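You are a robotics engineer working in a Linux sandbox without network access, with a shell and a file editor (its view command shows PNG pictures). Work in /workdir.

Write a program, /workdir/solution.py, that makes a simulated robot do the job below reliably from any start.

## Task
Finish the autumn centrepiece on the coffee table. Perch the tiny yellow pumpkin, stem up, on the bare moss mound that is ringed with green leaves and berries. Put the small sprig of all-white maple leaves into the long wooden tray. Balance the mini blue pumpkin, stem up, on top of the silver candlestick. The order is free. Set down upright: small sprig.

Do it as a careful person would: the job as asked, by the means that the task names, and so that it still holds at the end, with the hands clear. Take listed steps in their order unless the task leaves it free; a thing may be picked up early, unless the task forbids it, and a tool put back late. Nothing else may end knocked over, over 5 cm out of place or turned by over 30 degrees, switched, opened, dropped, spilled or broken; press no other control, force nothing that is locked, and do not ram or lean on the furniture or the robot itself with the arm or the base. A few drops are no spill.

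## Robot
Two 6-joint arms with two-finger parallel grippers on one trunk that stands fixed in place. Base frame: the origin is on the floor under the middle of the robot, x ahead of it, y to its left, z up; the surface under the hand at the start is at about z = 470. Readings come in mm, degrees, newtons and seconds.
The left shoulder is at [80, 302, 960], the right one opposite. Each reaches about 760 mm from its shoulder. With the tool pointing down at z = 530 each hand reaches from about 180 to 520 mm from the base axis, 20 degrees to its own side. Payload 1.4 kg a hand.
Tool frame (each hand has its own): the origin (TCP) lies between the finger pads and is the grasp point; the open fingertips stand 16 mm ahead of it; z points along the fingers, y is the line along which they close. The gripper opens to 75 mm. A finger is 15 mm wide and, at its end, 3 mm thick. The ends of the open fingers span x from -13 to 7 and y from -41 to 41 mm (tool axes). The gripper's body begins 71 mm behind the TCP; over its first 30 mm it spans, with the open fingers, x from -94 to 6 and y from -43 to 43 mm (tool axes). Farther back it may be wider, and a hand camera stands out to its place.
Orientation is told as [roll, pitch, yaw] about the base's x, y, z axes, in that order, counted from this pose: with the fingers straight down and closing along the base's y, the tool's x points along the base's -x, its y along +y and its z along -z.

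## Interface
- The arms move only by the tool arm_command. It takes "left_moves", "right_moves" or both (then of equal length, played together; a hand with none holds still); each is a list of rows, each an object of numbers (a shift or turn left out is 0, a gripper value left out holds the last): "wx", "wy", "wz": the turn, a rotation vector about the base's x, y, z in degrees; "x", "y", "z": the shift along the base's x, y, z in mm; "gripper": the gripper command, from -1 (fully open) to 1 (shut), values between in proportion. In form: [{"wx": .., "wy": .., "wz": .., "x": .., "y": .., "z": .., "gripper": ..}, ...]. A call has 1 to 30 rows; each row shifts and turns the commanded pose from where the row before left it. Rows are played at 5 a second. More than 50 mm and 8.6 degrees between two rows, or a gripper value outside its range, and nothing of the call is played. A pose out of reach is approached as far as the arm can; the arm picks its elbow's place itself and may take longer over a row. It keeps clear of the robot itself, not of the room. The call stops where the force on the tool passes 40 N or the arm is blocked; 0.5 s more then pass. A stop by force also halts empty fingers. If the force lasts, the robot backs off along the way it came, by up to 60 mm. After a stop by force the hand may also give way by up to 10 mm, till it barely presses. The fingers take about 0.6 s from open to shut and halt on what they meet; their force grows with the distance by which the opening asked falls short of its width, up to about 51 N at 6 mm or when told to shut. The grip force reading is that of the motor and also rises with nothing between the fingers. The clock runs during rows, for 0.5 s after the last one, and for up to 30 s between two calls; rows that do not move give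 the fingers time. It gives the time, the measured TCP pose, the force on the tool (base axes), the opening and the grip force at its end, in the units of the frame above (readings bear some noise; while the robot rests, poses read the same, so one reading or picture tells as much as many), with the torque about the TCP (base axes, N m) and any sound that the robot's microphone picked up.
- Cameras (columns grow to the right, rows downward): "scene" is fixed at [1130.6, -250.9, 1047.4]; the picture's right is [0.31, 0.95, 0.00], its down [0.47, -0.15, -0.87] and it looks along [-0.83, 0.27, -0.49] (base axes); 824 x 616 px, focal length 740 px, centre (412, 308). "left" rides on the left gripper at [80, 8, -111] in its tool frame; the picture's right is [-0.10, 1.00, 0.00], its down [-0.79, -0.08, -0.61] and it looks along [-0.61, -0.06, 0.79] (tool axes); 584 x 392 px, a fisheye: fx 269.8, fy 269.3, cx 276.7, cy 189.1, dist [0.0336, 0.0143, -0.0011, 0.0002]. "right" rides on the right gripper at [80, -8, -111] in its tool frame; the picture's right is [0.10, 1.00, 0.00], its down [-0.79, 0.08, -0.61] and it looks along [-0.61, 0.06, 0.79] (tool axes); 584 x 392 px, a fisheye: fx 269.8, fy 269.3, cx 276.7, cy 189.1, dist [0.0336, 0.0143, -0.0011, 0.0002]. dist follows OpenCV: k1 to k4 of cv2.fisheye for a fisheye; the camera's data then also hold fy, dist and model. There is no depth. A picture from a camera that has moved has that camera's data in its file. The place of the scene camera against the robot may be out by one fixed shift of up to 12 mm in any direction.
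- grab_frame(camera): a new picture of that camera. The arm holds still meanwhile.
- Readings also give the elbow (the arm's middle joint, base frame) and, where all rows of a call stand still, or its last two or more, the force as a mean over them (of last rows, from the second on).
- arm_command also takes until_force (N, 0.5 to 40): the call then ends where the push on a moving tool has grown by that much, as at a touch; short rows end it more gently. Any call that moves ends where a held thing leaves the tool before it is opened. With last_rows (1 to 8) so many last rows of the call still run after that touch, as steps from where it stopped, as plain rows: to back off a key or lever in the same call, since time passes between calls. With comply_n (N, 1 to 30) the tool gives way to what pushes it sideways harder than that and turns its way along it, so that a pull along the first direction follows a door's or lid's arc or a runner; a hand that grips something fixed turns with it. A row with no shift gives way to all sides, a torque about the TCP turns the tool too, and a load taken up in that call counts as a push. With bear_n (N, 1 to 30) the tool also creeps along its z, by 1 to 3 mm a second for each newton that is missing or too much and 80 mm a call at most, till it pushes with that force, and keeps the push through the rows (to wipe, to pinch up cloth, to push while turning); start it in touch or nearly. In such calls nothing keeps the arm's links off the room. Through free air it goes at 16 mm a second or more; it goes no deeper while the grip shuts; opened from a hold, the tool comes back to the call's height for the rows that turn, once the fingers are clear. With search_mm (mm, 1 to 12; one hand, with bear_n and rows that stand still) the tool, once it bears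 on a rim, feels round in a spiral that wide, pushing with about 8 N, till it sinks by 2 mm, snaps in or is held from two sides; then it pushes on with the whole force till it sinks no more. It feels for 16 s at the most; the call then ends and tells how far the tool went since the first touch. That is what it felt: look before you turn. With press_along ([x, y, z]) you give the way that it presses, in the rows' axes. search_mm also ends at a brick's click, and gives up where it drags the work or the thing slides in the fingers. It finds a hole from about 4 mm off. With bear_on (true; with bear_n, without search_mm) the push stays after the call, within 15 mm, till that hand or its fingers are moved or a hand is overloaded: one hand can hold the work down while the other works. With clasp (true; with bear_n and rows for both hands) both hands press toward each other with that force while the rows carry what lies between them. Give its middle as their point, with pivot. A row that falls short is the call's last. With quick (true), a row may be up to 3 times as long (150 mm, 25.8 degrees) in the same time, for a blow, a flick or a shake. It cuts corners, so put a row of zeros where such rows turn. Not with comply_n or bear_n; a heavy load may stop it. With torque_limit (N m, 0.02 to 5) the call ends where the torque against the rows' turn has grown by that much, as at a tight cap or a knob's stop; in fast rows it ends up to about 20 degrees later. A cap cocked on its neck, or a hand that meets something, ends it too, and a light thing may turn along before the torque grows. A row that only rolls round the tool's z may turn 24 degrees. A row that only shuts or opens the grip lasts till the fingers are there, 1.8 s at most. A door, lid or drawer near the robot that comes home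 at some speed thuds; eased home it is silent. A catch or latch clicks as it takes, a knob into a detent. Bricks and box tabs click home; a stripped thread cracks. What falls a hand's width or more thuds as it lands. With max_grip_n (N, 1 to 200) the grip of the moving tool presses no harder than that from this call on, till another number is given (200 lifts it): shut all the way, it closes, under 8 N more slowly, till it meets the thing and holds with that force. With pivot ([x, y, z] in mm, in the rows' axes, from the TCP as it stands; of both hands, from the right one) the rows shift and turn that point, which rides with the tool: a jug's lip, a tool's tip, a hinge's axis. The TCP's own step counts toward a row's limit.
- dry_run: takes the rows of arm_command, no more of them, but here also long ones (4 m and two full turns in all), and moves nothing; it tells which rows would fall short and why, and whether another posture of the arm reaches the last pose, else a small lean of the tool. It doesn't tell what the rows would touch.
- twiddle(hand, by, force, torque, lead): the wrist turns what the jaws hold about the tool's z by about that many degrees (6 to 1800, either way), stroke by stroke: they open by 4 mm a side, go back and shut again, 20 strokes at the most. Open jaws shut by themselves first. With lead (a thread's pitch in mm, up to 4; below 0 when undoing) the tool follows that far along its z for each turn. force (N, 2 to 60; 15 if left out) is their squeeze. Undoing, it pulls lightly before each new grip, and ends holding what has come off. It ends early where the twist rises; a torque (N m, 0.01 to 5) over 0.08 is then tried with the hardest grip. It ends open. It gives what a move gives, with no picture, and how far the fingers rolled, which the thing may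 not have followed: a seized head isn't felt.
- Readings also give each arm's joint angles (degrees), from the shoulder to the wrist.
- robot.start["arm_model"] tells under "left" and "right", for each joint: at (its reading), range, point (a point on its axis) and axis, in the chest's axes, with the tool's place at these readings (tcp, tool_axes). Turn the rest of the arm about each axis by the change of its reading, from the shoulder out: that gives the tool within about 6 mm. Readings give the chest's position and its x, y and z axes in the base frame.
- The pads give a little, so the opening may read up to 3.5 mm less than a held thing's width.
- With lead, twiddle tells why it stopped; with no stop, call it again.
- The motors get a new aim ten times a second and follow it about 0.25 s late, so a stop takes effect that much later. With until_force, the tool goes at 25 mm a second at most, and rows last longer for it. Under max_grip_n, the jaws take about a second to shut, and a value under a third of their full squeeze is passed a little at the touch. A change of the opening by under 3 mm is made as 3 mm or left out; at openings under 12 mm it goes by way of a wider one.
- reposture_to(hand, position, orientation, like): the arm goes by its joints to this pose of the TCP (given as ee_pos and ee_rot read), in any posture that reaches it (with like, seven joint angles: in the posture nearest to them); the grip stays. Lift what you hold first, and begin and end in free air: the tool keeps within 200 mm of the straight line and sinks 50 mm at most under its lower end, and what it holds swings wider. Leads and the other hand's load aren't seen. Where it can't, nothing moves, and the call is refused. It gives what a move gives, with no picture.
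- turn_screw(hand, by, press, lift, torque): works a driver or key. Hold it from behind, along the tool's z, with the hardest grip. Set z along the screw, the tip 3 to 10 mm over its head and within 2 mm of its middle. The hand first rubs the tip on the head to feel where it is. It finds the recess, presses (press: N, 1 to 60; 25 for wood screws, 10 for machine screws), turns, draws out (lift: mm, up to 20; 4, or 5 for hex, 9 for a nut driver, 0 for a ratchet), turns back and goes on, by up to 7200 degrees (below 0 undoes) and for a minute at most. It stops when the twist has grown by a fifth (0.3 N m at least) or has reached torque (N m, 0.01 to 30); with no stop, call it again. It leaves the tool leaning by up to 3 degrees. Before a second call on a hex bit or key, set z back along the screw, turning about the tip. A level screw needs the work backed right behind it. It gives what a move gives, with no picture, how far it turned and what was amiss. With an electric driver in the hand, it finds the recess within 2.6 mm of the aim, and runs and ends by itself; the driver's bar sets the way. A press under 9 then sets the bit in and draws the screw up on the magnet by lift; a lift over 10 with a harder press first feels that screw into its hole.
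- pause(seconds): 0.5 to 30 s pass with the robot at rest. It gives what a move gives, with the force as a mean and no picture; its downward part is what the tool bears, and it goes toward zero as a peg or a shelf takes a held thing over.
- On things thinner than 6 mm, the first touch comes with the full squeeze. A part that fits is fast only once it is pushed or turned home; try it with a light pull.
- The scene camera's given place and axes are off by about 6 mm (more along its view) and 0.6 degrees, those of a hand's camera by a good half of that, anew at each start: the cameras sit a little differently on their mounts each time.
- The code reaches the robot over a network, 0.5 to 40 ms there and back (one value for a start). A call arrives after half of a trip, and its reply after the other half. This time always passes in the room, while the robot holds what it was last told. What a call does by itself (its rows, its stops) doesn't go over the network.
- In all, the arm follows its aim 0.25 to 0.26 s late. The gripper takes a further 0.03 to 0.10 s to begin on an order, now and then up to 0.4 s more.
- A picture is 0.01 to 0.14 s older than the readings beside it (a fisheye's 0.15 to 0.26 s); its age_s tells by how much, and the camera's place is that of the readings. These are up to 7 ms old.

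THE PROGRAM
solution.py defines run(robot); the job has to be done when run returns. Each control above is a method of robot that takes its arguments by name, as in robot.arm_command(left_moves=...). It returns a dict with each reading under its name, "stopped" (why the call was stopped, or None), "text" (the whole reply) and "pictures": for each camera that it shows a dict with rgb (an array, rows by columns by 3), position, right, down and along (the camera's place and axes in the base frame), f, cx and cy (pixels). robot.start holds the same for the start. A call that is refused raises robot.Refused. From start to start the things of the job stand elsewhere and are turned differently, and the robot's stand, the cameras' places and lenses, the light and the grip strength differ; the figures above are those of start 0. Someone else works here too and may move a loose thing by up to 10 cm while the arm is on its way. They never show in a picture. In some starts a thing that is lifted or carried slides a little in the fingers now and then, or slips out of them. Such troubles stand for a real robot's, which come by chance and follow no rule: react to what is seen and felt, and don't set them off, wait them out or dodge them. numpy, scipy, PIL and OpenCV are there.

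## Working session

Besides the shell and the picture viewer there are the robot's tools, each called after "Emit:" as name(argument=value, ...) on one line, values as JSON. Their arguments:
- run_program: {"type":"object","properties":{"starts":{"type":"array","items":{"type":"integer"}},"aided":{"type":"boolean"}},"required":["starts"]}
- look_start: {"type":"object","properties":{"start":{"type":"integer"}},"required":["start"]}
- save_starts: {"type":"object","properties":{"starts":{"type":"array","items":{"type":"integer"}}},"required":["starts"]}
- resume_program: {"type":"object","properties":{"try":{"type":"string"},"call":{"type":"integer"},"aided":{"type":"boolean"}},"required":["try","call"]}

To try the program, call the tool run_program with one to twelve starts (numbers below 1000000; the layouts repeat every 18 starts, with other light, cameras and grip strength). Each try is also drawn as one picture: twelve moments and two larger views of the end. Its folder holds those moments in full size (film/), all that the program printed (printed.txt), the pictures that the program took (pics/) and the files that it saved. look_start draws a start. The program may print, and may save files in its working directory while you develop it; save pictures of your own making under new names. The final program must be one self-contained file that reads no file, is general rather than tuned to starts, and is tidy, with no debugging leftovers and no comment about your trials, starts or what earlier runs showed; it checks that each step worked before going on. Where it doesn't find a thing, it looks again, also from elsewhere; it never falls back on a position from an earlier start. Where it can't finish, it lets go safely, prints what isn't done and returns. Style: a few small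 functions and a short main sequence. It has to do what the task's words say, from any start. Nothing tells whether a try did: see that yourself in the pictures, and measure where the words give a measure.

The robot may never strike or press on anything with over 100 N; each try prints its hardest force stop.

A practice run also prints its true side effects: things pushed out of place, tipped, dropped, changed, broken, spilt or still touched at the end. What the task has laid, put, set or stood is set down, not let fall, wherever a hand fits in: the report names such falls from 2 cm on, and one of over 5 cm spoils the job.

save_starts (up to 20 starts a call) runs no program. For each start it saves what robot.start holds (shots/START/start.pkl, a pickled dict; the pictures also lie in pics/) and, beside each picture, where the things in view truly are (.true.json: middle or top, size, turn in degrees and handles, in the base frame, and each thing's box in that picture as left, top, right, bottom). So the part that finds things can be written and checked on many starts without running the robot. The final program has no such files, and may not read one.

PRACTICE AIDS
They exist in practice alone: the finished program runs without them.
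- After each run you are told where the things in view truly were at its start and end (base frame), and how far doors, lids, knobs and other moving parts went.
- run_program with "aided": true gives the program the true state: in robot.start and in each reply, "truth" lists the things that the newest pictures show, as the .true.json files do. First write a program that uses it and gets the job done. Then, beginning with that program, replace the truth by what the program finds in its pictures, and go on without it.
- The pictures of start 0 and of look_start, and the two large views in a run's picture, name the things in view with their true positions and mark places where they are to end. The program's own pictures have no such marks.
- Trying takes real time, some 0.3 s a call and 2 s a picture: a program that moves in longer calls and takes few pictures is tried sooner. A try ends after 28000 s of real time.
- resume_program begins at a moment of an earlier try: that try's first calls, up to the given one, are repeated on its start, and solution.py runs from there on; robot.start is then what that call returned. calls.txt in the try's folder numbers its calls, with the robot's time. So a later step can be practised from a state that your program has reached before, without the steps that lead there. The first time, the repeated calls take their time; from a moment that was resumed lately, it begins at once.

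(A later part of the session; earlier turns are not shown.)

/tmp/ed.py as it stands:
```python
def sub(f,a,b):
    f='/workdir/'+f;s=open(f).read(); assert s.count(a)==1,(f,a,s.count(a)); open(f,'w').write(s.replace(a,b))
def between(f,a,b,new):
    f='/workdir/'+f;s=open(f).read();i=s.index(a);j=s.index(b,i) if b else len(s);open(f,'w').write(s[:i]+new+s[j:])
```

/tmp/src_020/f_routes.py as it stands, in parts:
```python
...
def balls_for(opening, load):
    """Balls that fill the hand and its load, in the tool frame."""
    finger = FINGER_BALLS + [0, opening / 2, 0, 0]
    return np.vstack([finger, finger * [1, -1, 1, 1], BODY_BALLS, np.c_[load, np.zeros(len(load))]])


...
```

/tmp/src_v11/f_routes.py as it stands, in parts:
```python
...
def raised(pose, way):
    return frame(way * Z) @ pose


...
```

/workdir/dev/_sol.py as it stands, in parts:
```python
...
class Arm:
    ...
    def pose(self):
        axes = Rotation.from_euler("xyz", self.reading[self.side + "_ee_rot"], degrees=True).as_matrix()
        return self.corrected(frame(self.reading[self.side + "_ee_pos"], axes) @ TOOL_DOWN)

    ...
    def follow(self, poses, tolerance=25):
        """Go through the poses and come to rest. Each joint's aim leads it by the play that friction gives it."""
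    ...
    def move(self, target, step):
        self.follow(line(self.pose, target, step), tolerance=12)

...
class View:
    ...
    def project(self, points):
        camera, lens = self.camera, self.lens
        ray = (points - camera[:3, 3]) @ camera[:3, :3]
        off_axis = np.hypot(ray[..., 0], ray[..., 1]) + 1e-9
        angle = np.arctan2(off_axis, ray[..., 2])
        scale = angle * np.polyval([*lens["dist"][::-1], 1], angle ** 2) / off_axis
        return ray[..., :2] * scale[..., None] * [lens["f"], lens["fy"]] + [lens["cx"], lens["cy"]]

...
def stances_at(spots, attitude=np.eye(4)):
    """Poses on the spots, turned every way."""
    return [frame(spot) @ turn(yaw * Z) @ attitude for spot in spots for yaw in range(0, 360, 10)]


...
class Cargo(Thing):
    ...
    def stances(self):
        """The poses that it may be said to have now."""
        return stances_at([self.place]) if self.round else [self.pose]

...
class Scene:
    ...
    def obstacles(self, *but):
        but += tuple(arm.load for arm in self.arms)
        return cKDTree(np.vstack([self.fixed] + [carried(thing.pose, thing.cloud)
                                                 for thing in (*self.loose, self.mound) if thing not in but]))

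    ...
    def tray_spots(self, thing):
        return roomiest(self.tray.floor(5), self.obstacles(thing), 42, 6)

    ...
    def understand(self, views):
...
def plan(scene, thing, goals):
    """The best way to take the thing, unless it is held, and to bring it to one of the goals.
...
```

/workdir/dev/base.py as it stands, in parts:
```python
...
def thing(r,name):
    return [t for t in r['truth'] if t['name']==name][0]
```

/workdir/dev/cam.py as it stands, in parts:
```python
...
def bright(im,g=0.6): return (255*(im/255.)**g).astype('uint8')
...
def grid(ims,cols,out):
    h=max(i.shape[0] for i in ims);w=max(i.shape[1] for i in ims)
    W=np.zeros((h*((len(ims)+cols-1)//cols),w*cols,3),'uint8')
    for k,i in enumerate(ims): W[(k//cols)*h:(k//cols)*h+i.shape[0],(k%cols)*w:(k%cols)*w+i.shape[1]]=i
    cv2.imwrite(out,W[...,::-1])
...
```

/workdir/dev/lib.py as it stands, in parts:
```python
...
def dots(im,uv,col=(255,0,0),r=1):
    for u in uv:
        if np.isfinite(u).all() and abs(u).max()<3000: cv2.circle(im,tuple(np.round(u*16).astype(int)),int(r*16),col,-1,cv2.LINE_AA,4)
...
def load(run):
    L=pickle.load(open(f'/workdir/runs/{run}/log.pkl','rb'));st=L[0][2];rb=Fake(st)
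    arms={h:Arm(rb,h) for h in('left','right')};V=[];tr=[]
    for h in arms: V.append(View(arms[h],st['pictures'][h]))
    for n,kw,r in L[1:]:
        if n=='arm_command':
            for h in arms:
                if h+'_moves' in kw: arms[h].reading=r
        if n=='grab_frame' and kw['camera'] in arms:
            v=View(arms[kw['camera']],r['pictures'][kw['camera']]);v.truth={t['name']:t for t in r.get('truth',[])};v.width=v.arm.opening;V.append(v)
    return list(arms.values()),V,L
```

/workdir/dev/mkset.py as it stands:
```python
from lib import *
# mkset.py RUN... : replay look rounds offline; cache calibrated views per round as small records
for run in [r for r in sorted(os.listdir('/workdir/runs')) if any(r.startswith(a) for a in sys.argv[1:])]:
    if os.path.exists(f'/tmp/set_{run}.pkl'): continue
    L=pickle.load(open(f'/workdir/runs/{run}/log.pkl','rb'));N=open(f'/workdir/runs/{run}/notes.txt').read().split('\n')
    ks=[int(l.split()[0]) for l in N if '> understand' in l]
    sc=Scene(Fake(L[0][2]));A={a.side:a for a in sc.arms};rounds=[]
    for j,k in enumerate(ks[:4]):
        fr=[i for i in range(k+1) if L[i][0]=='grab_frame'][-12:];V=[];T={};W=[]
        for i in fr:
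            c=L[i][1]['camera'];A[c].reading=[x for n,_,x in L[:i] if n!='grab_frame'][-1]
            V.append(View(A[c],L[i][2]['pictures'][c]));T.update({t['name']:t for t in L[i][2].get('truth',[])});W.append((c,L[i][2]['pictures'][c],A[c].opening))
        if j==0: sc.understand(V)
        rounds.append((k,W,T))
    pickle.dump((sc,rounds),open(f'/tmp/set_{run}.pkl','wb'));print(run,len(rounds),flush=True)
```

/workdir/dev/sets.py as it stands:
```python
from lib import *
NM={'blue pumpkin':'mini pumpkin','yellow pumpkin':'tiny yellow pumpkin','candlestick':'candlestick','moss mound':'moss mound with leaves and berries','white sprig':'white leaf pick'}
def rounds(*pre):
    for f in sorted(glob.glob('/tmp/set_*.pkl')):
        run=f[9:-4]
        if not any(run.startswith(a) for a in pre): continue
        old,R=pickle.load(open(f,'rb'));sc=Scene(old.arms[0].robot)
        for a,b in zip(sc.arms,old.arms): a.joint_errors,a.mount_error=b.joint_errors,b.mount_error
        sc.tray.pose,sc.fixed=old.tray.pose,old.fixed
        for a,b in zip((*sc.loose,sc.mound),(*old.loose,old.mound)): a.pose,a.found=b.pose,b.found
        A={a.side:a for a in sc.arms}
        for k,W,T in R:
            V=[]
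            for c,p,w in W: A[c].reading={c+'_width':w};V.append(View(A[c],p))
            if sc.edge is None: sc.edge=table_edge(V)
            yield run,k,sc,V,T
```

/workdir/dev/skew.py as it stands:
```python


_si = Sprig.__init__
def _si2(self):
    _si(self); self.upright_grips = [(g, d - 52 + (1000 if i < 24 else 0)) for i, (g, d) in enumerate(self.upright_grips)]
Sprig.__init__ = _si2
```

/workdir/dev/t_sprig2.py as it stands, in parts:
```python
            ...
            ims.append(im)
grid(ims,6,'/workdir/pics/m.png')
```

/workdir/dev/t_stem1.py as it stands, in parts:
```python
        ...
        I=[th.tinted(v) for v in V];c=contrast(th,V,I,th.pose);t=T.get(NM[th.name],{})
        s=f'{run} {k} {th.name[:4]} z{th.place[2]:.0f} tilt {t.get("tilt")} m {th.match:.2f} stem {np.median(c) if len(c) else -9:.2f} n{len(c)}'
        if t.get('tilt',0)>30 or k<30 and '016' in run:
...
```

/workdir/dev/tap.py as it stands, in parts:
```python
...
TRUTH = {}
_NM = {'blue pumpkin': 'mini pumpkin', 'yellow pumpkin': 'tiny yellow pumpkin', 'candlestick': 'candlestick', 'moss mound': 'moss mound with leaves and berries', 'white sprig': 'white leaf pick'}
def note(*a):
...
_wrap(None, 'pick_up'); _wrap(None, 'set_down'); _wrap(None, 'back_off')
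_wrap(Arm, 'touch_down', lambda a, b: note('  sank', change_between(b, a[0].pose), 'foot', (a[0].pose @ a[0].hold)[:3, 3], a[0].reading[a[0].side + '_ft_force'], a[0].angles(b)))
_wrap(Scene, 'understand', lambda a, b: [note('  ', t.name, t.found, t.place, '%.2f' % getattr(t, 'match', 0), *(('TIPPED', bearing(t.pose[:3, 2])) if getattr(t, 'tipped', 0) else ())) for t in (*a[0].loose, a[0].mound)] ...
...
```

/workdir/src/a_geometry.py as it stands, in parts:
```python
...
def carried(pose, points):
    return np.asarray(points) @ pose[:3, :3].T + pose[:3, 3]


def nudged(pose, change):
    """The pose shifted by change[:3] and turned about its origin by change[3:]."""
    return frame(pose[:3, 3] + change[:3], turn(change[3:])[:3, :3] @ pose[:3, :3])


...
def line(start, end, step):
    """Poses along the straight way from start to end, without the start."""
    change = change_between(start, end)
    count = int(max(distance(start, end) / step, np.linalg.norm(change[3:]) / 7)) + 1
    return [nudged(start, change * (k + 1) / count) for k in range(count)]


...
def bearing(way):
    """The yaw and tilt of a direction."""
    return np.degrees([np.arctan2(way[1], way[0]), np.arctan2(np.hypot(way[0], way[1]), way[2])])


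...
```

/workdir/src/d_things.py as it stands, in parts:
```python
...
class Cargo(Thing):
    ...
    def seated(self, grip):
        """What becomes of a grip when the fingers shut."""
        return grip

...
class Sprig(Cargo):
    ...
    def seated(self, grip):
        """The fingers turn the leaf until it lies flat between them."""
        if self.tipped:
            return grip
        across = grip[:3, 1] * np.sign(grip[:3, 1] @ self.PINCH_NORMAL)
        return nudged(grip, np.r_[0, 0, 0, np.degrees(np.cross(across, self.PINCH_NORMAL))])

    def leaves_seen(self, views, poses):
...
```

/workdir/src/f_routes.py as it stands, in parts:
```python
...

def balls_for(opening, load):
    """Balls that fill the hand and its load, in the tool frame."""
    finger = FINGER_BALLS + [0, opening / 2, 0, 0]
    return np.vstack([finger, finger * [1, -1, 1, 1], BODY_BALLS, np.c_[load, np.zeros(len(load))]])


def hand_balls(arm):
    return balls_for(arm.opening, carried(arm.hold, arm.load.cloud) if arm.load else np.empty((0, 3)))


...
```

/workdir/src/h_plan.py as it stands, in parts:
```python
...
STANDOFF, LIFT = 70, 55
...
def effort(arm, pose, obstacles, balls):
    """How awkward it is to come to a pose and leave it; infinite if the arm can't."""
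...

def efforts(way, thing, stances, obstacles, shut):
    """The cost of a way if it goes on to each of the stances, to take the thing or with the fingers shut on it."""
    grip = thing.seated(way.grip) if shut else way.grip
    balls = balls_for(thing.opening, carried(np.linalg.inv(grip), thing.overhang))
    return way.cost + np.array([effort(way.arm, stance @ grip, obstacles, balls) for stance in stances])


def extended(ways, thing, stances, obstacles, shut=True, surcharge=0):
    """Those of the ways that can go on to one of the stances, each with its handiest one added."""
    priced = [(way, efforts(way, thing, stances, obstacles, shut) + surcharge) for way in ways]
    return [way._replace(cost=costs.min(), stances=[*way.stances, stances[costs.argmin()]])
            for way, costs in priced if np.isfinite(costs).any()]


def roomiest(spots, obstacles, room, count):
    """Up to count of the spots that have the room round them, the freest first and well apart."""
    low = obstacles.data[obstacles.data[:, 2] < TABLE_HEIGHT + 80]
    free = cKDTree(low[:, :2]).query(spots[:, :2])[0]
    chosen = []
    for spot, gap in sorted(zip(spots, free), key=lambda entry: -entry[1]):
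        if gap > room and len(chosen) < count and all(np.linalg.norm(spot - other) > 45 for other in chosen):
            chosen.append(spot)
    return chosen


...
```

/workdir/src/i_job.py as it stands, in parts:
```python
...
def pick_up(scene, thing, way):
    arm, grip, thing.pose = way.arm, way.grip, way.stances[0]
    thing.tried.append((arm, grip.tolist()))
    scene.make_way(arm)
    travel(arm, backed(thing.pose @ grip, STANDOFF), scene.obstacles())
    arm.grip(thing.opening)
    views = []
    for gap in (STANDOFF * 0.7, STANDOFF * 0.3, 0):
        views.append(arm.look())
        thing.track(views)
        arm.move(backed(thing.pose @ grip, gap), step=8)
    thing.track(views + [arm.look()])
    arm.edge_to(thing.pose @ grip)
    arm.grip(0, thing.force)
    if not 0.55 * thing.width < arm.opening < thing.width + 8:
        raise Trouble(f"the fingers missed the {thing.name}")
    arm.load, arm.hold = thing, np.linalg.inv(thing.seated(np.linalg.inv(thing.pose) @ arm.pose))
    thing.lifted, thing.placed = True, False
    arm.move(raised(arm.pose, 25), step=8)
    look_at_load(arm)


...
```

View /workdir/runs/021_start126/film.png

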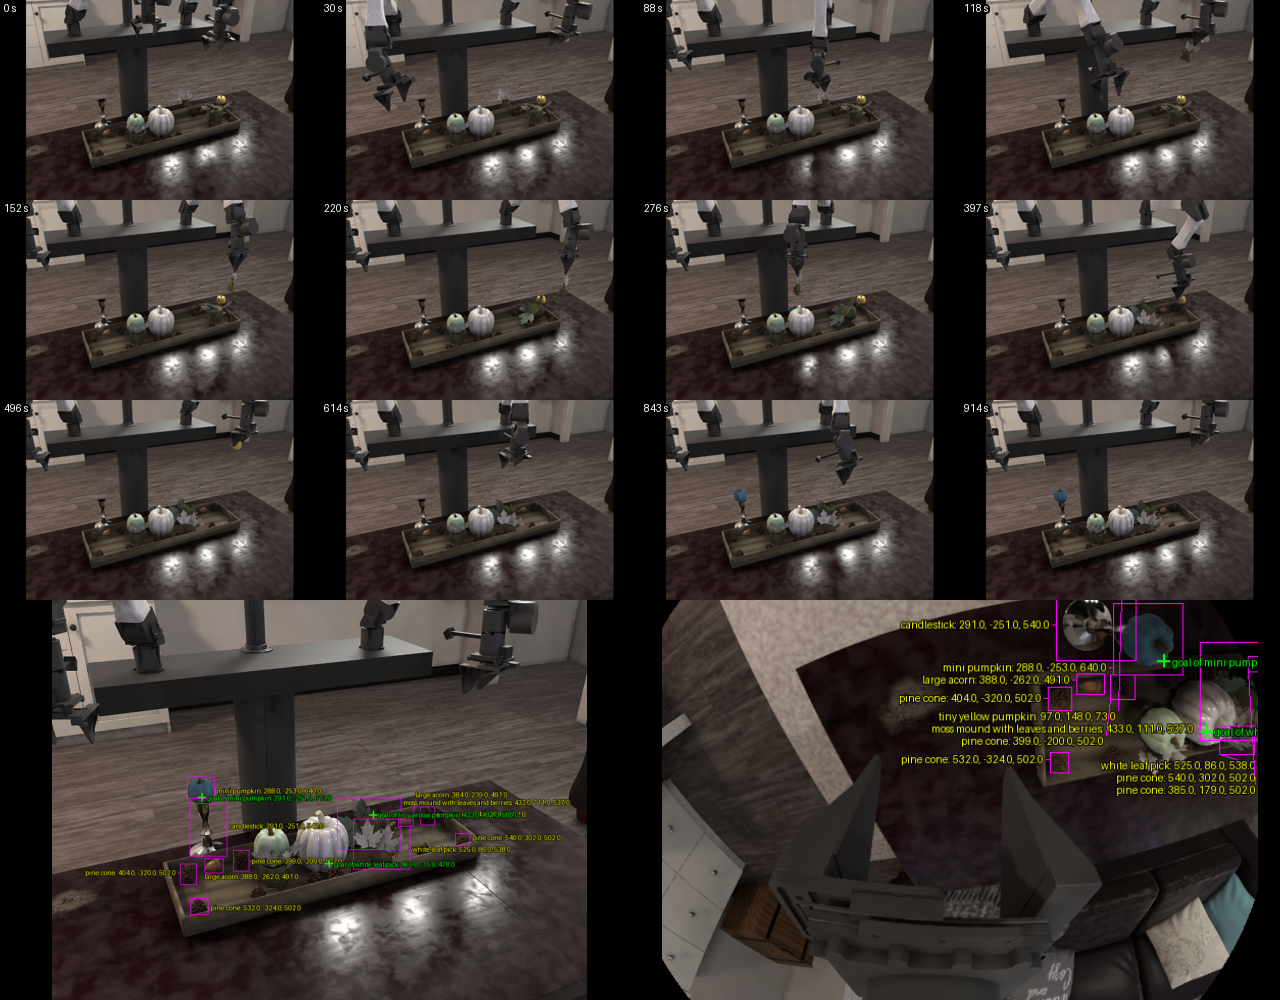

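```bash
cd /workdir/dev; cat > t_skew.py <<'EOF'
from lib import *
ims=[]
for run,ks in (('021_start126',(35,38,39)),('021_start118',(37,39,40)),('021_start127',(66,70,71)),('021_start129',(35,36,37))):
    L=pickle.load(open(f'/workdir/runs/{run}/log.pkl','rb'))
    side=[k for k in L[ks[-1]][1] if 'moves' in k][0][:-6]
    for k in range(ks[0],ks[-1]+1):
        r=L[k][2];print(run,k,L[k][0],r.get(side+'_ee_pos'),r.get(side+'_ee_rot'),r.get(side+'_width'),r.get(side+'_ft_force'))
    n=0
    for k in range(ks[0],len(L)):
        if L[k][0]=='grab_frame' and L[k][1]['camera']==side:
            t=[t for t in L[k][2].get('truth',[]) if t['name']=='white leaf pick']
            if n in (0,1) :
                im=bright(L[k][2]['pictures'][side]['rgb'],.6);cv2.putText(im,f'{run} {k}',(5,20),0,.6,(255,255,0));ims.append(im)
            n+=1
    for k in range(66,130):
        if L[k][0]=='grab_frame' and L[k][1]['camera']==side and L[k-1][2][side+'_ee_pos'][2]<640 and L[k-1][2][side+'_width']<8:
            print('   ',k,[(t['tilt'],t['centre']) for t in L[k][2].get('truth',[]) if t['name']=='white leaf pick'],L[k-1][2][side+'_width']);last=k
            if len(ims)%3: im=bright(L[k][2]['pictures'][side]['rgb'],.6);cv2.putText(im,f'{run} {k}',(5,20),0,.6,(255,255,0));ims.append(im)
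grid(ims,3,'/workdir/pics/m.png')
EOF
python t_skew.py
```

```text
021_start126 35 grab_frame None None None None
021_start126 36 arm_command [290.2, 138.5, 577.3] [-1.0, -6.5, -68.6] 44.0 [-0.8, 1.4, 1.2]
021_start126 37 arm_command [289.6, 139.0, 576.9] [-1.0, -6.5, -68.2] 44.0 [1.1, -0.4, 2.1]
021_start126 38 arm_command [308.2, 139.5, 579.8] [3.7, -6.8, -68.6] 2.2 [3.8, -0.9, 2.0]
021_start126 39 arm_command [292.3, 140.6, 600.0] [-0.1, -6.3, -68.3] 1.4 [2.3, -0.7, -2.8]
    69 [(5, [482.0, 174.0, 591.0])] 1.4
    71 [(4, [488.0, 173.0, 579.0])] 1.4
021_start118 37 grab_frame None None None None
021_start118 38 arm_command [319.5, 112.6, 574.6] [6.2, -15.7, 83.4] 45.1 [0.0, -0.3, -0.3]
021_start118 39 arm_command [335.0, 114.1, 580.3] [3.0, -15.7, 83.5] 1.6 [3.9, 2.3, -0.6]
021_start118 40 arm_command [321.8, 110.1, 597.8] [5.7, -15.2, 83.6] 1.6 [4.0, 5.3, -4.4]
    70 [(2, [595.0, -325.0, 593.0])] 1.6
    72 [(2, [608.0, -328.0, 584.0])] 1.6
    74 [(2, [604.0, -329.0, 567.0])] 1.6
    76 [(2, [604.0, -329.0, 553.0])] 1.6
021_start127 66 grab_frame None None None None
021_start127 67 arm_command [286.0, 122.8, 576.3] [4.5, 1.6, -68.4] 44.1 [-0.2, 0.1, 1.7]
021_start127 68 arm_command [285.1, 123.6, 575.7] [4.5, 1.8, -68.4] 44.1 [-0.6, 0.0, 2.3]
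021_start127 69 arm_command [282.6, 125.0, 573.9] [4.3, 2.2, -68.1] 44.1 [-0.2, 1.1, 2.5]
021_start127 70 arm_command [266.4, 128.5, 575.9] [0.3, 4.1, -68.7] 2.3 [-0.9, -0.3, 7.3]
021_start127 71 arm_command [281.3, 123.2, 597.8] [3.8, 1.9, -68.3] 1.5 [-0.1, -0.9, -1.9]
    102 [(6, [524.0, 108.0, 590.0])] 1.5
    104 [(6, [525.0, 107.0, 575.0])] 1.5
    106 [(6, [525.0, 107.0, 561.0])] 1.5
    108 [(5, [524.0, 106.0, 547.0])] 1.5
021_start129 35 grab_frame None None None None
021_start129 36 arm_command [304.8, 235.7, 573.8] [-0.3, -13.6, 16.0] 1.6 [-2.9, -2.2, 10.0]
021_start129 37 arm_command [299.9, 250.3, 596.0] [4.0, -14.0, 16.1] 1.6 [-0.1, -0.3, -1.8]
    67 [(2, [583.0, 229.0, 596.0])] 1.6
    69 [(2, [587.0, 227.0, 582.0])] 1.6
    71 [(2, [589.0, 227.0, 567.0])] 1.6
    73 [(3, [590.0, 227.0, 555.0])] 1.6
```

View /workdir/pics/m.png

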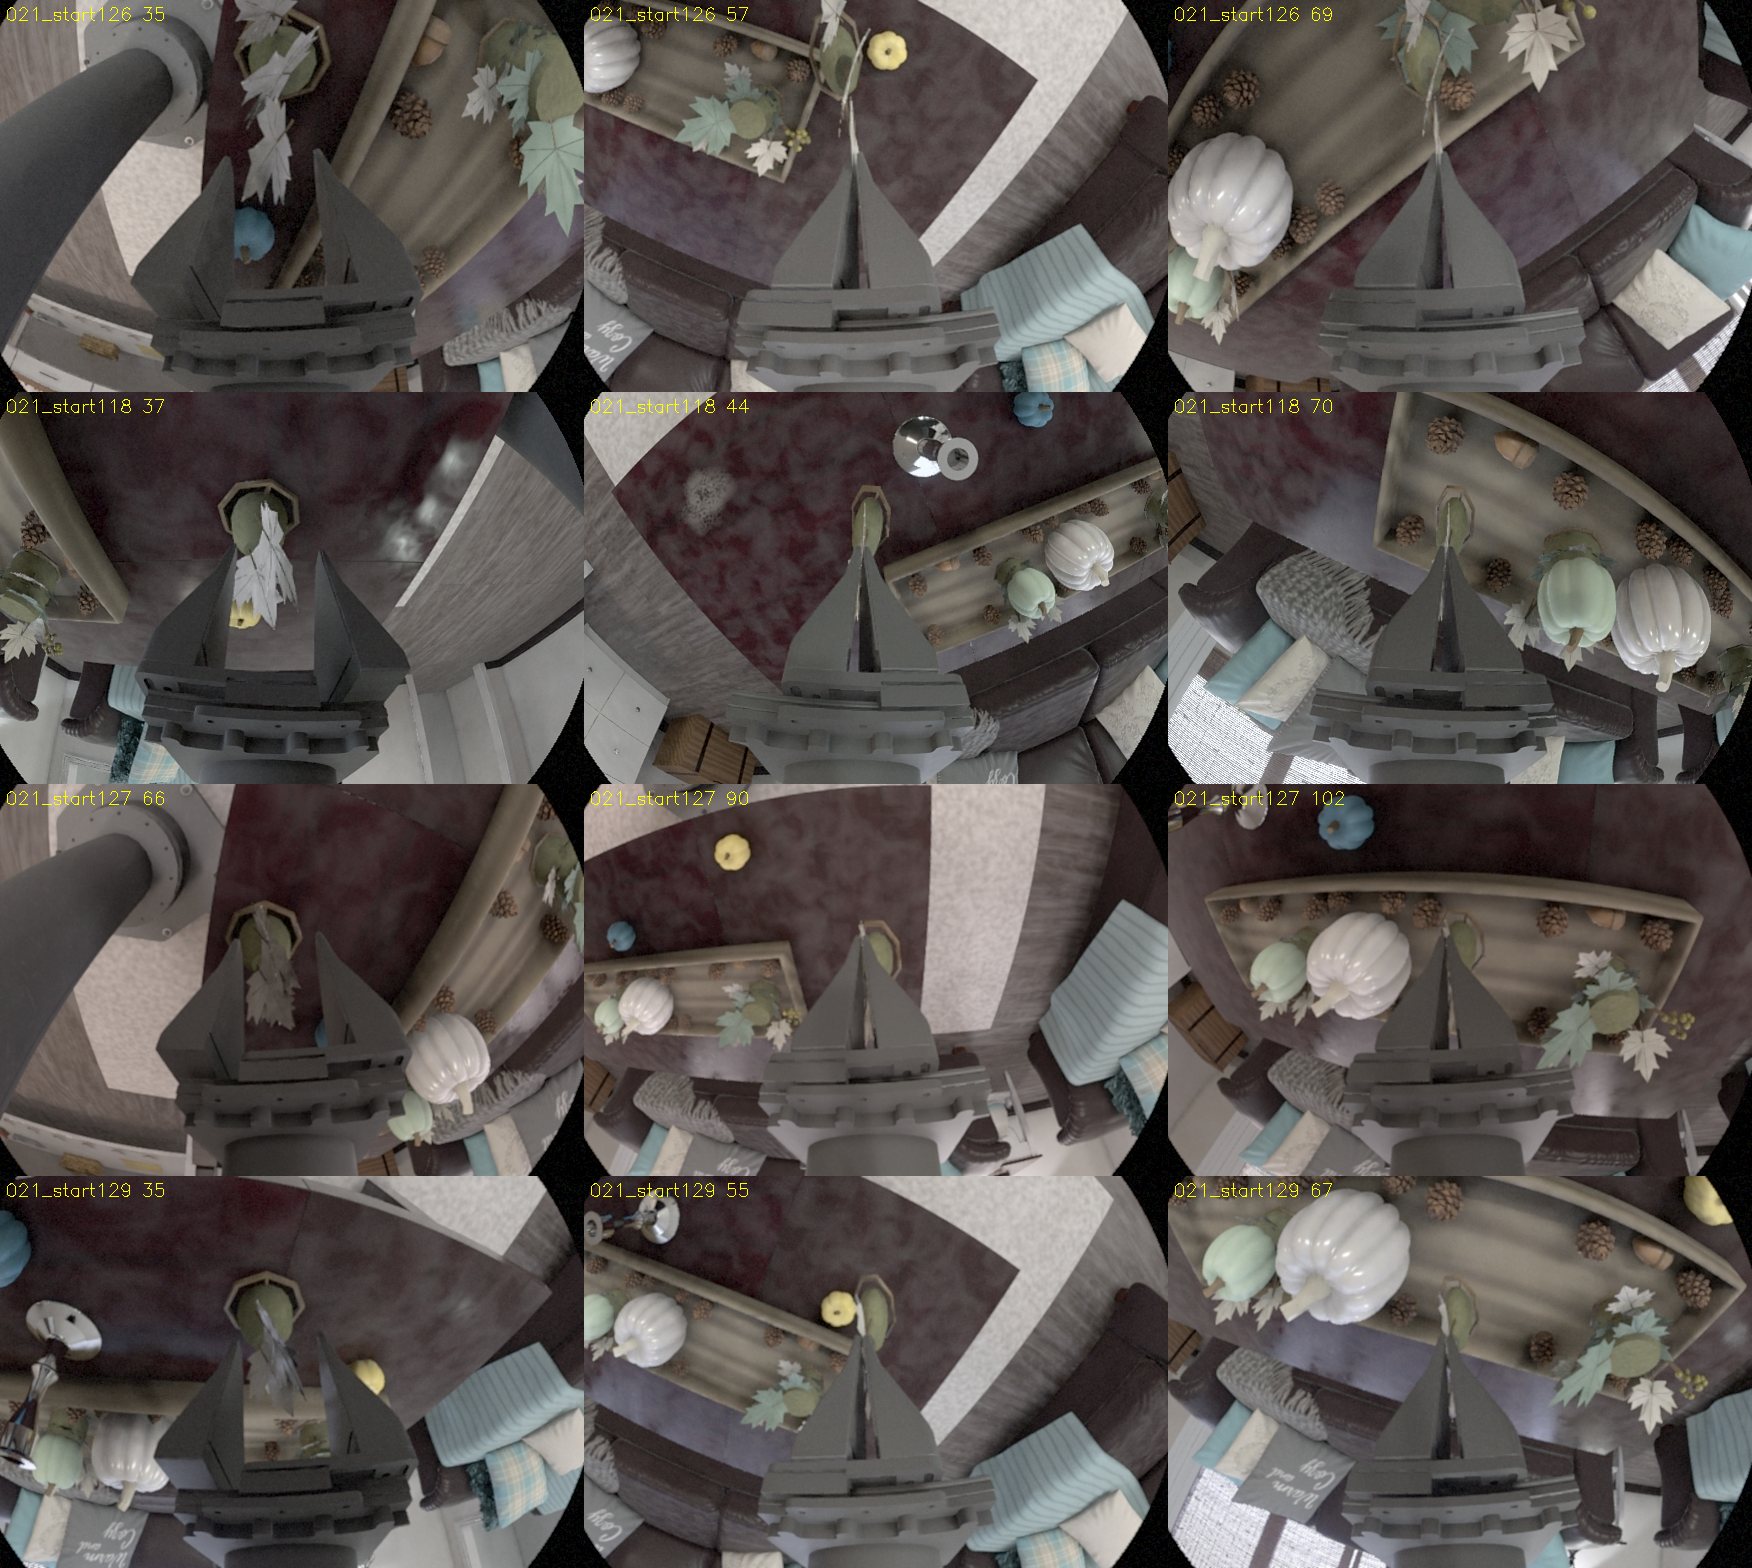

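```bash
cd /workdir/dev; grep -n "True\|False\|tray" ../runs/021_start126/notes.txt | head -20; python mkset.py 021_start126; cat > t_why.py <<'EOF'
from sets import *
import time
for run,k,sc,V,T in rounds('021_start126'):
    sc.understand(V);th=sc.sprig;print(k,th.place,bearing(th.pose[:3,0]),[t.place for t in sc.loose],sc.mound.place,sc.edge)
    print(sc.tray_spots(th));ob=sc.obstacles(th)
    goals=stances_at(sc.tray_spots(th));t=time.time()
    w=plan(sc,th,goals);print(w.cost,w.arm.side,w.stances[-1][:3,3],bearing(w.stances[-1][:3,0]))
    ims=[]
    for v in V[6:]:
        im=bright(v.lens['rgb'],.6);dots(im,v.project(carried(sc.mound.pose,sc.mound.cloud)),(255,0,0),1);dots(im,v.project(np.array(sc.tray_spots(th))),(0,255,255),3);dots(im,v.project(carried(w.stances[-1],th.cloud)),(255,0,255),.7);ims.append(im)
    grid(ims,3,'/workdir/pics/m.png')
    if k>50: break
EOF
python t_why.py
```

```text
3:26    white sprig True [274.  200.9 469.7] 0.61
4:26    yellow pumpkin True [304.4 405.3 469.4] 0.86
5:26    blue pumpkin True [281.7  13.9 471.2] 0.79
6:26    candlestick True [ 275.4 -244.1  468. ] 0.69
7:26    moss mound True [453.6 269.  473.6] 0.71
8:26   tray [446.8  -6.8 468.6] [array([ 0.6,  4. , -6.4,  9.4,  0.8,  2.7]), array([-0.9,  0.6,  0.7,  1.2,  4.4,  2. ])]
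26:67    white sprig True [277.2 189.9 466.4] 0.59
27:67    yellow pumpkin True [302.7 404.8 472.3] 0.66
28:67    blue pumpkin True [282.5  13.8 474. ] 0.98
29:67    candlestick True [ 275.7 -241.2  473.2] 0.64
30:67    moss mound True [454.2 268.6 476.1] 0.72
31:67   tray [446.8  -6.8 468.6] [array([ 0.6,  4. , -6.4,  9.4,  0.8,  2.7]), array([-0.9,  0.6,  0.7,  1.2,  4.4,  2. ])]
41:100    white sprig True [450.7 165.7 516.1] 0.59
42:100    yellow pumpkin True [305.4 402.7 469. ] 0.96
43:100    blue pumpkin True [283.   14.7 469.1] 0.83
44:100    candlestick True [ 276.7 -244.3  467.4] 0.73
45:100    moss mound True [445.5 270.6 477.4] 0.66
46:100   tray [446.8  -6.8 468.6] [array([ 0.6,  4. , -6.4,  9.4,  0.8,  2.7]), array([-0.9,  0.6,  0.7,  1.2,  4.4,  2. ])]
57:131    white sprig True [467.5 171.8 548.2] 0.59
58:131    yellow pumpkin True [305.3 404.8 469. ] 0.92
021_start126 4
26 [274.  200.9 470. ] [98. 90.] [array([274. , 200.9, 470. ]), array([304.4, 405.3, 469.4]), array([281.7,  13.9, 471.2]), array([ 275.4, -244.1,  468. ])] [453.6 269.1 473.6] 230
[array([451.7, 123.2, 476.6]), array([ 451.8, -251.8,  476.6]), array([406.7, 128.2, 476.6]), array([496.7, 123.2, 476.6]), array([446.7, 168.2, 476.6]), array([ 446.8, -296.8,  476.6])]
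8.501570560437543 right [496.7 123.2 476.6] [40. 90.]
67 [450.  262.6 535.2] [52. 90.] [array([450. , 262.6, 535.2]), array([302.7, 404.8, 472.3]), array([282.6,  13.2, 474.5]), array([ 275.7, -241.2,  473.2])] [454.  269.3 475.4] 230
[array([451.7, 123.2, 476.6]), array([ 451.8, -251.8,  476.6]), array([406.7, 128.2, 476.6]), array([496.7, 123.2, 476.6]), array([446.7, 168.2, 476.6]), array([ 446.8, -296.8,  476.6])]
15.93907413163079 right [496.7 123.2 476.6] [40. 90.]
```

View /workdir/pics/m.png

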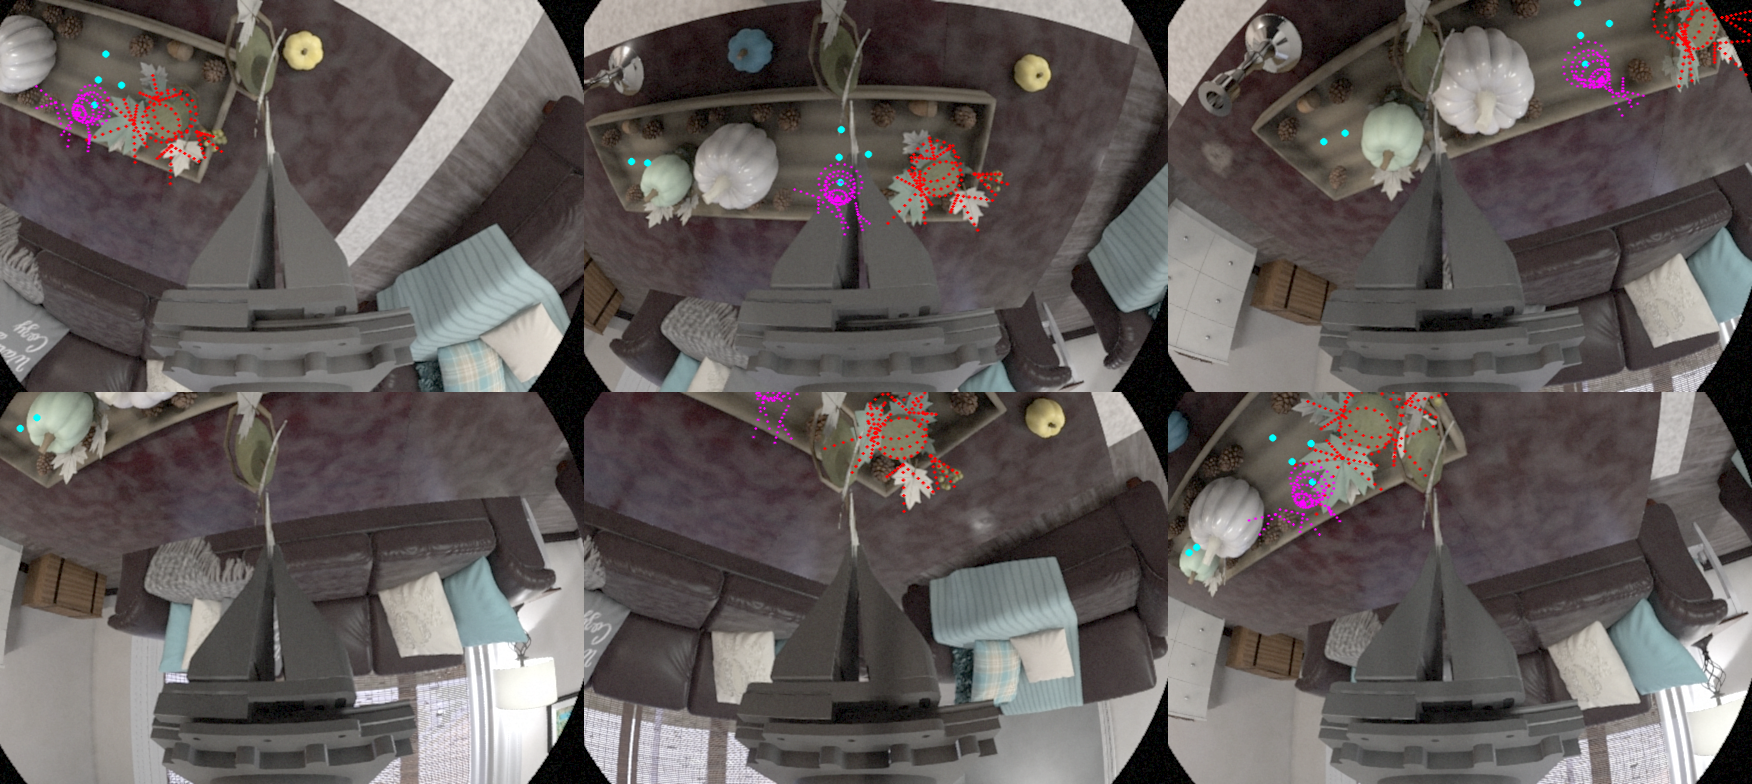

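```bash
cd /workdir; PYTHONPATH=/tmp python - <<'EOF'
from ed import *
f='src/h_plan.py'
between(f,'def efforts(','def roomiest','''def efforts(way, thing, stances, obstacles, shut):
    """The cost of a way if it goes on to each of the stances, to take the thing or with the fingers shut on it."""
    grip, balls = thing.seated(way.grip) if shut else way.grip, balls_for(thing.opening)
    return way.cost + np.array([effort(way.arm, stance @ grip, obstacles, balls) for stance in stances])


def crowding(thing, stances, obstacles):
    """A cost for each of the stances, by how near the thing's overhang comes to anything on its way down."""
    swept = np.vstack([thing.overhang + height * Z for height in np.linspace(0, LIFT, 4)])
    room = np.array([obstacles.query(carried(stance, swept))[0].min(initial=32) for stance in stances])
    return ((32 - room) / 9) ** 3


def extended(ways, thing, stances, obstacles, shut=True, surcharge=0):
    """Those of the ways that can go on to one of the stances, each with its handiest one added."""
    surcharge = surcharge + shut * crowding(thing, stances, obstacles)
    priced = [(way, efforts(way, thing, stances, obstacles, shut) + surcharge) for way in ways]
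    return [way._replace(cost=costs.min(), stances=[*way.stances, stances[costs.argmin()]])
            for way, costs in priced if np.isfinite(costs).any()]


''')
f='src/f_routes.py'
sub(f,'def balls_for(opening, load):','def balls_for(opening, load=np.empty((0, 3))):')
sub(f,"    return balls_for(arm.opening, carried(arm.hold, arm.load.cloud) if arm.load else np.empty((0, 3)))","    return balls_for(arm.opening, carried(arm.hold, arm.load.cloud)) if arm.load else balls_for(arm.opening)")
f='src/i_job.py'
sub(f,'''    arm.grip(0, thing.force)
''','''    grip = thing.seated(np.linalg.inv(thing.pose) @ arm.pose)
    arm.grip(0, thing.force)
''')
sub(f,"np.linalg.inv(thing.seated(np.linalg.inv(thing.pose) @ arm.pose))","np.linalg.inv(grip)")
sub(f,"    arm.move(raised(arm.pose, 25), step=8)\n","    arm.follow(line(arm.pose, raised(arm.pose, 25), step=8))\n")
f='src/d_things.py'
sub(f,'''        """The fingers turn the leaf until it lies flat between them."""
''','''        """The fingers turn and shift the leaf until it lies flat between them."""
''')
sub(f,'''        return nudged(grip, np.r_[0, 0, 0, np.degrees(np.cross(across, self.PINCH_NORMAL))])
''','''        shift = (self.PINCH - grip[:3, 3]) @ across * across
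        return nudged(grip, np.r_[shift, np.degrees(np.cross(across, self.PINCH_NORMAL))])
''')
EOF
dev/mk.sh dev/tap.py dev/skew.py; cd dev; python t_why.py
```

```text
26 [274.  200.9 470. ] [98. 90.] [array([274. , 200.9, 470. ]), array([304.4, 405.3, 469.4]), array([281.7,  13.9, 471.2]), array([ 275.4, -244.1,  468. ])] [453.6 269.1 473.6] 230
[array([451.7, 123.2, 476.6]), array([ 451.8, -251.8,  476.6]), array([406.7, 128.2, 476.6]), array([496.7, 123.2, 476.6]), array([446.7, 168.2, 476.6]), array([ 446.8, -296.8,  476.6])]
8.628245116878185 right [451.7 123.2 476.6] [50. 90.]
67 [450.  262.6 535.2] [52. 90.] [array([450. , 262.6, 535.2]), array([302.7, 404.8, 472.3]), array([282.6,  13.2, 474.5]), array([ 275.7, -241.2,  473.2])] [454.  269.3 475.4] 230
[array([451.7, 123.2, 476.6]), array([ 451.8, -251.8,  476.6]), array([406.7, 128.2, 476.6]), array([496.7, 123.2, 476.6]), array([446.7, 168.2, 476.6]), array([ 446.8, -296.8,  476.6])]
3.904505654717878 right [451.7 123.2 476.6] [50. 90.]
```

Emit:
run_program(starts=[118,126,127,129], aided=true)

```text
start 118: the program ran to its end; ended at 264 s after 153 calls; force stops 0; side effects: none; picture: runs/022_start118/film.png
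truly, at the start (base frame, mm): tiny yellow pumpkin middle [359.0, 284.0, 494.0], turned -87.0 degrees; moss mound with leaves and berries middle [612.0, 219.0, 538.0], turned -90.0 degrees; white leaf pick middle [335.0, 149.0, 530.0], turned 75.0 degrees; centre tray top [614.0, -65.0, 478.0], turned -90.0 degrees; mini pumpkin middle [345.0, -105.0, 500.0], turned 67.0 degrees; candlestick middle [351.0, -283.0, 540.0], turned 34.0 degrees; small mint pumpkin middle [612.0, -198.0, 567.0], turned -90.0 degrees; pine cone middle [544.0, 248.0, 502.0], turned 160.0 degrees; large acorn middle [533.0, 189.0, 491.0], turned 53.0 degrees; pine cone middle [545.0, 135.0, 502.0], turned -90.0 degrees; pine cone middle [545.0, -151.0, 502.0], turned 10.0 degrees; pine cone middle [534.0, -109.0, 497.0], turned -40.0 degrees; pine cone middle [548.0, -250.0, 502.0], turned 60.0 degrees; pearl pumpkin middle [602.0, -76.0, 548.0], turned -90.0 degrees; pine cone middle [535.0, -36.0, 499.0], turned -90.0 degrees; large acorn middle [537.0, -312.0, 491.0], turned 127.0 degrees
truly, at the end (base frame, mm): tiny yellow pumpkin middle [621.0, 210.0, 568.0], turned -99.0 degrees; moss mound with leaves and berries middle [612.0, 218.0, 538.0], turned -90.0 degrees; white leaf pick middle [595.0, -311.0, 538.0], turned 3.0 degrees; centre tray top [614.0, -65.0, 478.0], turned -90.0 degrees; mini pumpkin middle [349.0, -282.0, 640.0], turned 27.0 degrees; candlestick middle [351.0, -283.0, 540.0], turned 34.0 degrees; pine cone middle [553.0, -370.0, 502.0], turned 110.0 degrees; large acorn middle [537.0, -312.0, 491.0], turned 127.0 degrees

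start 126: the program ran to its end; ended at 269 s after 158 calls; force stops 0; side effects: none; picture: runs/022_start126/film.png
truly, at the start (base frame, mm): tiny yellow pumpkin middle [322.0, 397.0, 494.0], turned 176.0 degrees; moss mound with leaves and berries middle [463.0, 269.0, 538.0], turned -90.0 degrees; white leaf pick middle [293.0, 188.0, 530.0], turned 99.0 degrees; mini pumpkin middle [299.0, 9.0, 500.0], turned -13.0 degrees; candlestick middle [291.0, -251.0, 540.0], turned -171.0 degrees; pine cone middle [395.0, 298.0, 502.0], turned 160.0 degrees; large acorn middle [384.0, 239.0, 491.0], turned 53.0 degrees; pine cone middle [396.0, 185.0, 502.0], turned -90.0 degrees; pine cone middle [540.0, 302.0, 502.0], turned 50.0 degrees; pine cone middle [539.0, 195.0, 502.0], turned 0.0 degrees; pine cone middle [399.0, 55.0, 502.0], turned -40.0 degrees; pearl pumpkin middle [453.0, -26.0, 548.0], turned -90.0 degrees; small mint pumpkin middle [463.0, -148.0, 567.0], turned -90.0 degrees; pine cone middle [386.0, 14.0, 499.0], turned -90.0 degrees; pine cone middle [385.0, -59.0, 497.0], turned -40.0 degrees; pine cone middle [396.0, -101.0, 502.0], turned 10.0 degrees
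truly, at the end (base frame, mm): tiny yellow pumpkin middle [467.0, 265.0, 568.0], turned 134.0 degrees; moss mound with leaves and berries middle [463.0, 269.0, 538.0], turned -90.0 degrees; white leaf pick middle [468.0, 127.0, 538.0], turned 137.0 degrees; centre tray top [465.0, -15.0, 478.0], turned -90.0 degrees; mini pumpkin middle [286.0, -255.0, 640.0], turned -5.0 degrees; candlestick middle [291.0, -251.0, 540.0], turned -171.0 degrees; pine cone middle [395.0, 298.0, 502.0], turned 160.0 degrees; pine cone middle [404.0, -320.0, 502.0], turned 110.0 degrees; large acorn middle [384.0, 239.0, 491.0], turned 53.0 degrees; large acorn middle [388.0, -262.0, 491.0], turned 127.0 degrees; pine cone middle [540.0, 302.0, 502.0], turned 50.0 degrees; pine cone middle [532.0, -325.0, 502.0], turned -50.0 degrees; pine cone middle [396.0, 185.0, 502.0], turned -90.0 degrees; pine cone middle [399.0, -200.0, 502.0], turned 60.0 degrees

start 127: the program ran to its end; ended at 390 s after 214 calls; force stops 0; side effects: none; picture: runs/022_start127/film.png
truly, at the start (base frame, mm): tiny yellow pumpkin middle [307.0, 287.0, 494.0], turned -11.0 degrees; moss mound with leaves and berries middle [579.0, 272.0, 538.0], turned -90.0 degrees; white leaf pick middle [388.0, 111.0, 530.0], turned -97.0 degrees; mini pumpkin middle [411.0, -27.0, 500.0], turned 39.0 degrees; candlestick middle [347.0, -208.0, 540.0], turned 23.0 degrees; small mint pumpkin middle [579.0, -145.0, 567.0], turned -90.0 degrees; pine cone middle [512.0, -98.0, 502.0], turned 10.0 degrees; pine cone middle [501.0, -56.0, 497.0], turned -40.0 degrees; pine cone middle [515.0, -197.0, 502.0], turned 60.0 degrees; pearl pumpkin middle [569.0, -23.0, 548.0], turned -90.0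 degrees; pine cone middle [502.0, 17.0, 499.0], turned -90.0 degrees; large acorn middle [504.0, -259.0, 491.0], turned 127.0 degrees; low moss mound with white leaves middle [589.0, -143.0, 541.0], turned -90.0 degrees; pine cone middle [515.0, 58.0, 502.0], turned -40.0 degrees; pine cone middle [520.0, -317.0, 502.0], turned 110.0 degrees; centrepiece tray middle [581.0, -12.0, 492.0], turned -90.0 degrees
truly, at the end (base frame, mm): tiny yellow pumpkin middle [585.0, 263.0, 568.0], turned -3.0 degrees; moss mound with leaves and berries middle [579.0, 272.0, 538.0], turned -90.0 degrees; white leaf pick middle [578.0, 136.0, 538.0], turned 29.0 degrees; mini pumpkin middle [347.0, -208.0, 640.0], turned 20.0 degrees; candlestick middle [347.0, -208.0, 540.0], turned 23.0 degrees; pine cone middle [520.0, -317.0, 502.0], turned 110.0 degrees; pine cone middle [511.0, 301.0, 502.0], turned 160.0 degrees; large acorn middle [504.0, -259.0, 491.0], turned 127.0 degrees; large acorn middle [500.0, 242.0, 491.0], turned 53.0 degrees
Trouble: the white sprig is not where it should be.
Trouble: the left arm did not get where it was sent.

start 129: the program ran to its end; ended at 253 s after 151 calls; force stops 0; side effects: none; picture: runs/022_start129/film.png
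truly, at the start (base frame, mm): tiny yellow pumpkin middle [429.0, 395.0, 494.0], turned -115.0 degrees; moss mound with leaves and berries middle [579.0, 401.0, 538.0], turned -90.0 degrees; white leaf pick middle [341.0, 257.0, 530.0], turned 8.0 degrees; mini pumpkin middle [285.0, 33.0, 500.0], turned -50.0 degrees; candlestick middle [399.0, 51.0, 540.0], turned -74.0 degrees; large acorn middle [500.0, 371.0, 491.0], turned 53.0 degrees; pine cone middle [511.0, 430.0, 502.0], turned 160.0 degrees; pine cone middle [512.0, 317.0, 502.0], turned -90.0 degrees; small mint pumpkin middle [579.0, -16.0, 567.0], turned -90.0 degrees; pine cone middle [512.0, 32.0, 502.0], turned 10.0 degrees; pine cone middle [501.0, 73.0, 497.0], turned -40.0 degrees; pine cone middle [515.0, -68.0, 502.0], turned 60.0 degrees; pine cone middle [515.0, 187.0, 502.0], turned -40.0 degrees; large acorn middle [504.0, -130.0, 491.0], turned 127.0 degrees; pine cone middle [502.0, 146.0, 499.0], turned -90.0 degrees; pearl pumpkin middle [569.0, 107.0, 548.0], turned -90.0 degrees
truly, at the end (base frame, mm): tiny yellow pumpkin middle [584.0, 394.0, 568.0], turned -147.0 degrees; moss mound with leaves and berries middle [579.0, 401.0, 538.0], turned -90.0 degrees; white leaf pick middle [585.0, 247.0, 538.0], turned 4.0 degrees; centre tray top [581.0, 117.0, 478.0], turned -90.0 degrees; mini pumpkin middle [405.0, 47.0, 640.0], turned -34.0 degrees; candlestick middle [399.0, 51.0, 540.0], turned -74.0 degrees; pine cone middle [511.0, 430.0, 502.0], turned 160.0 degrees; large acorn middle [500.0, 371.0, 491.0], turned 53.0 degrees; pine cone middle [512.0, 317.0, 502.0], turned -90.0 degrees
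```

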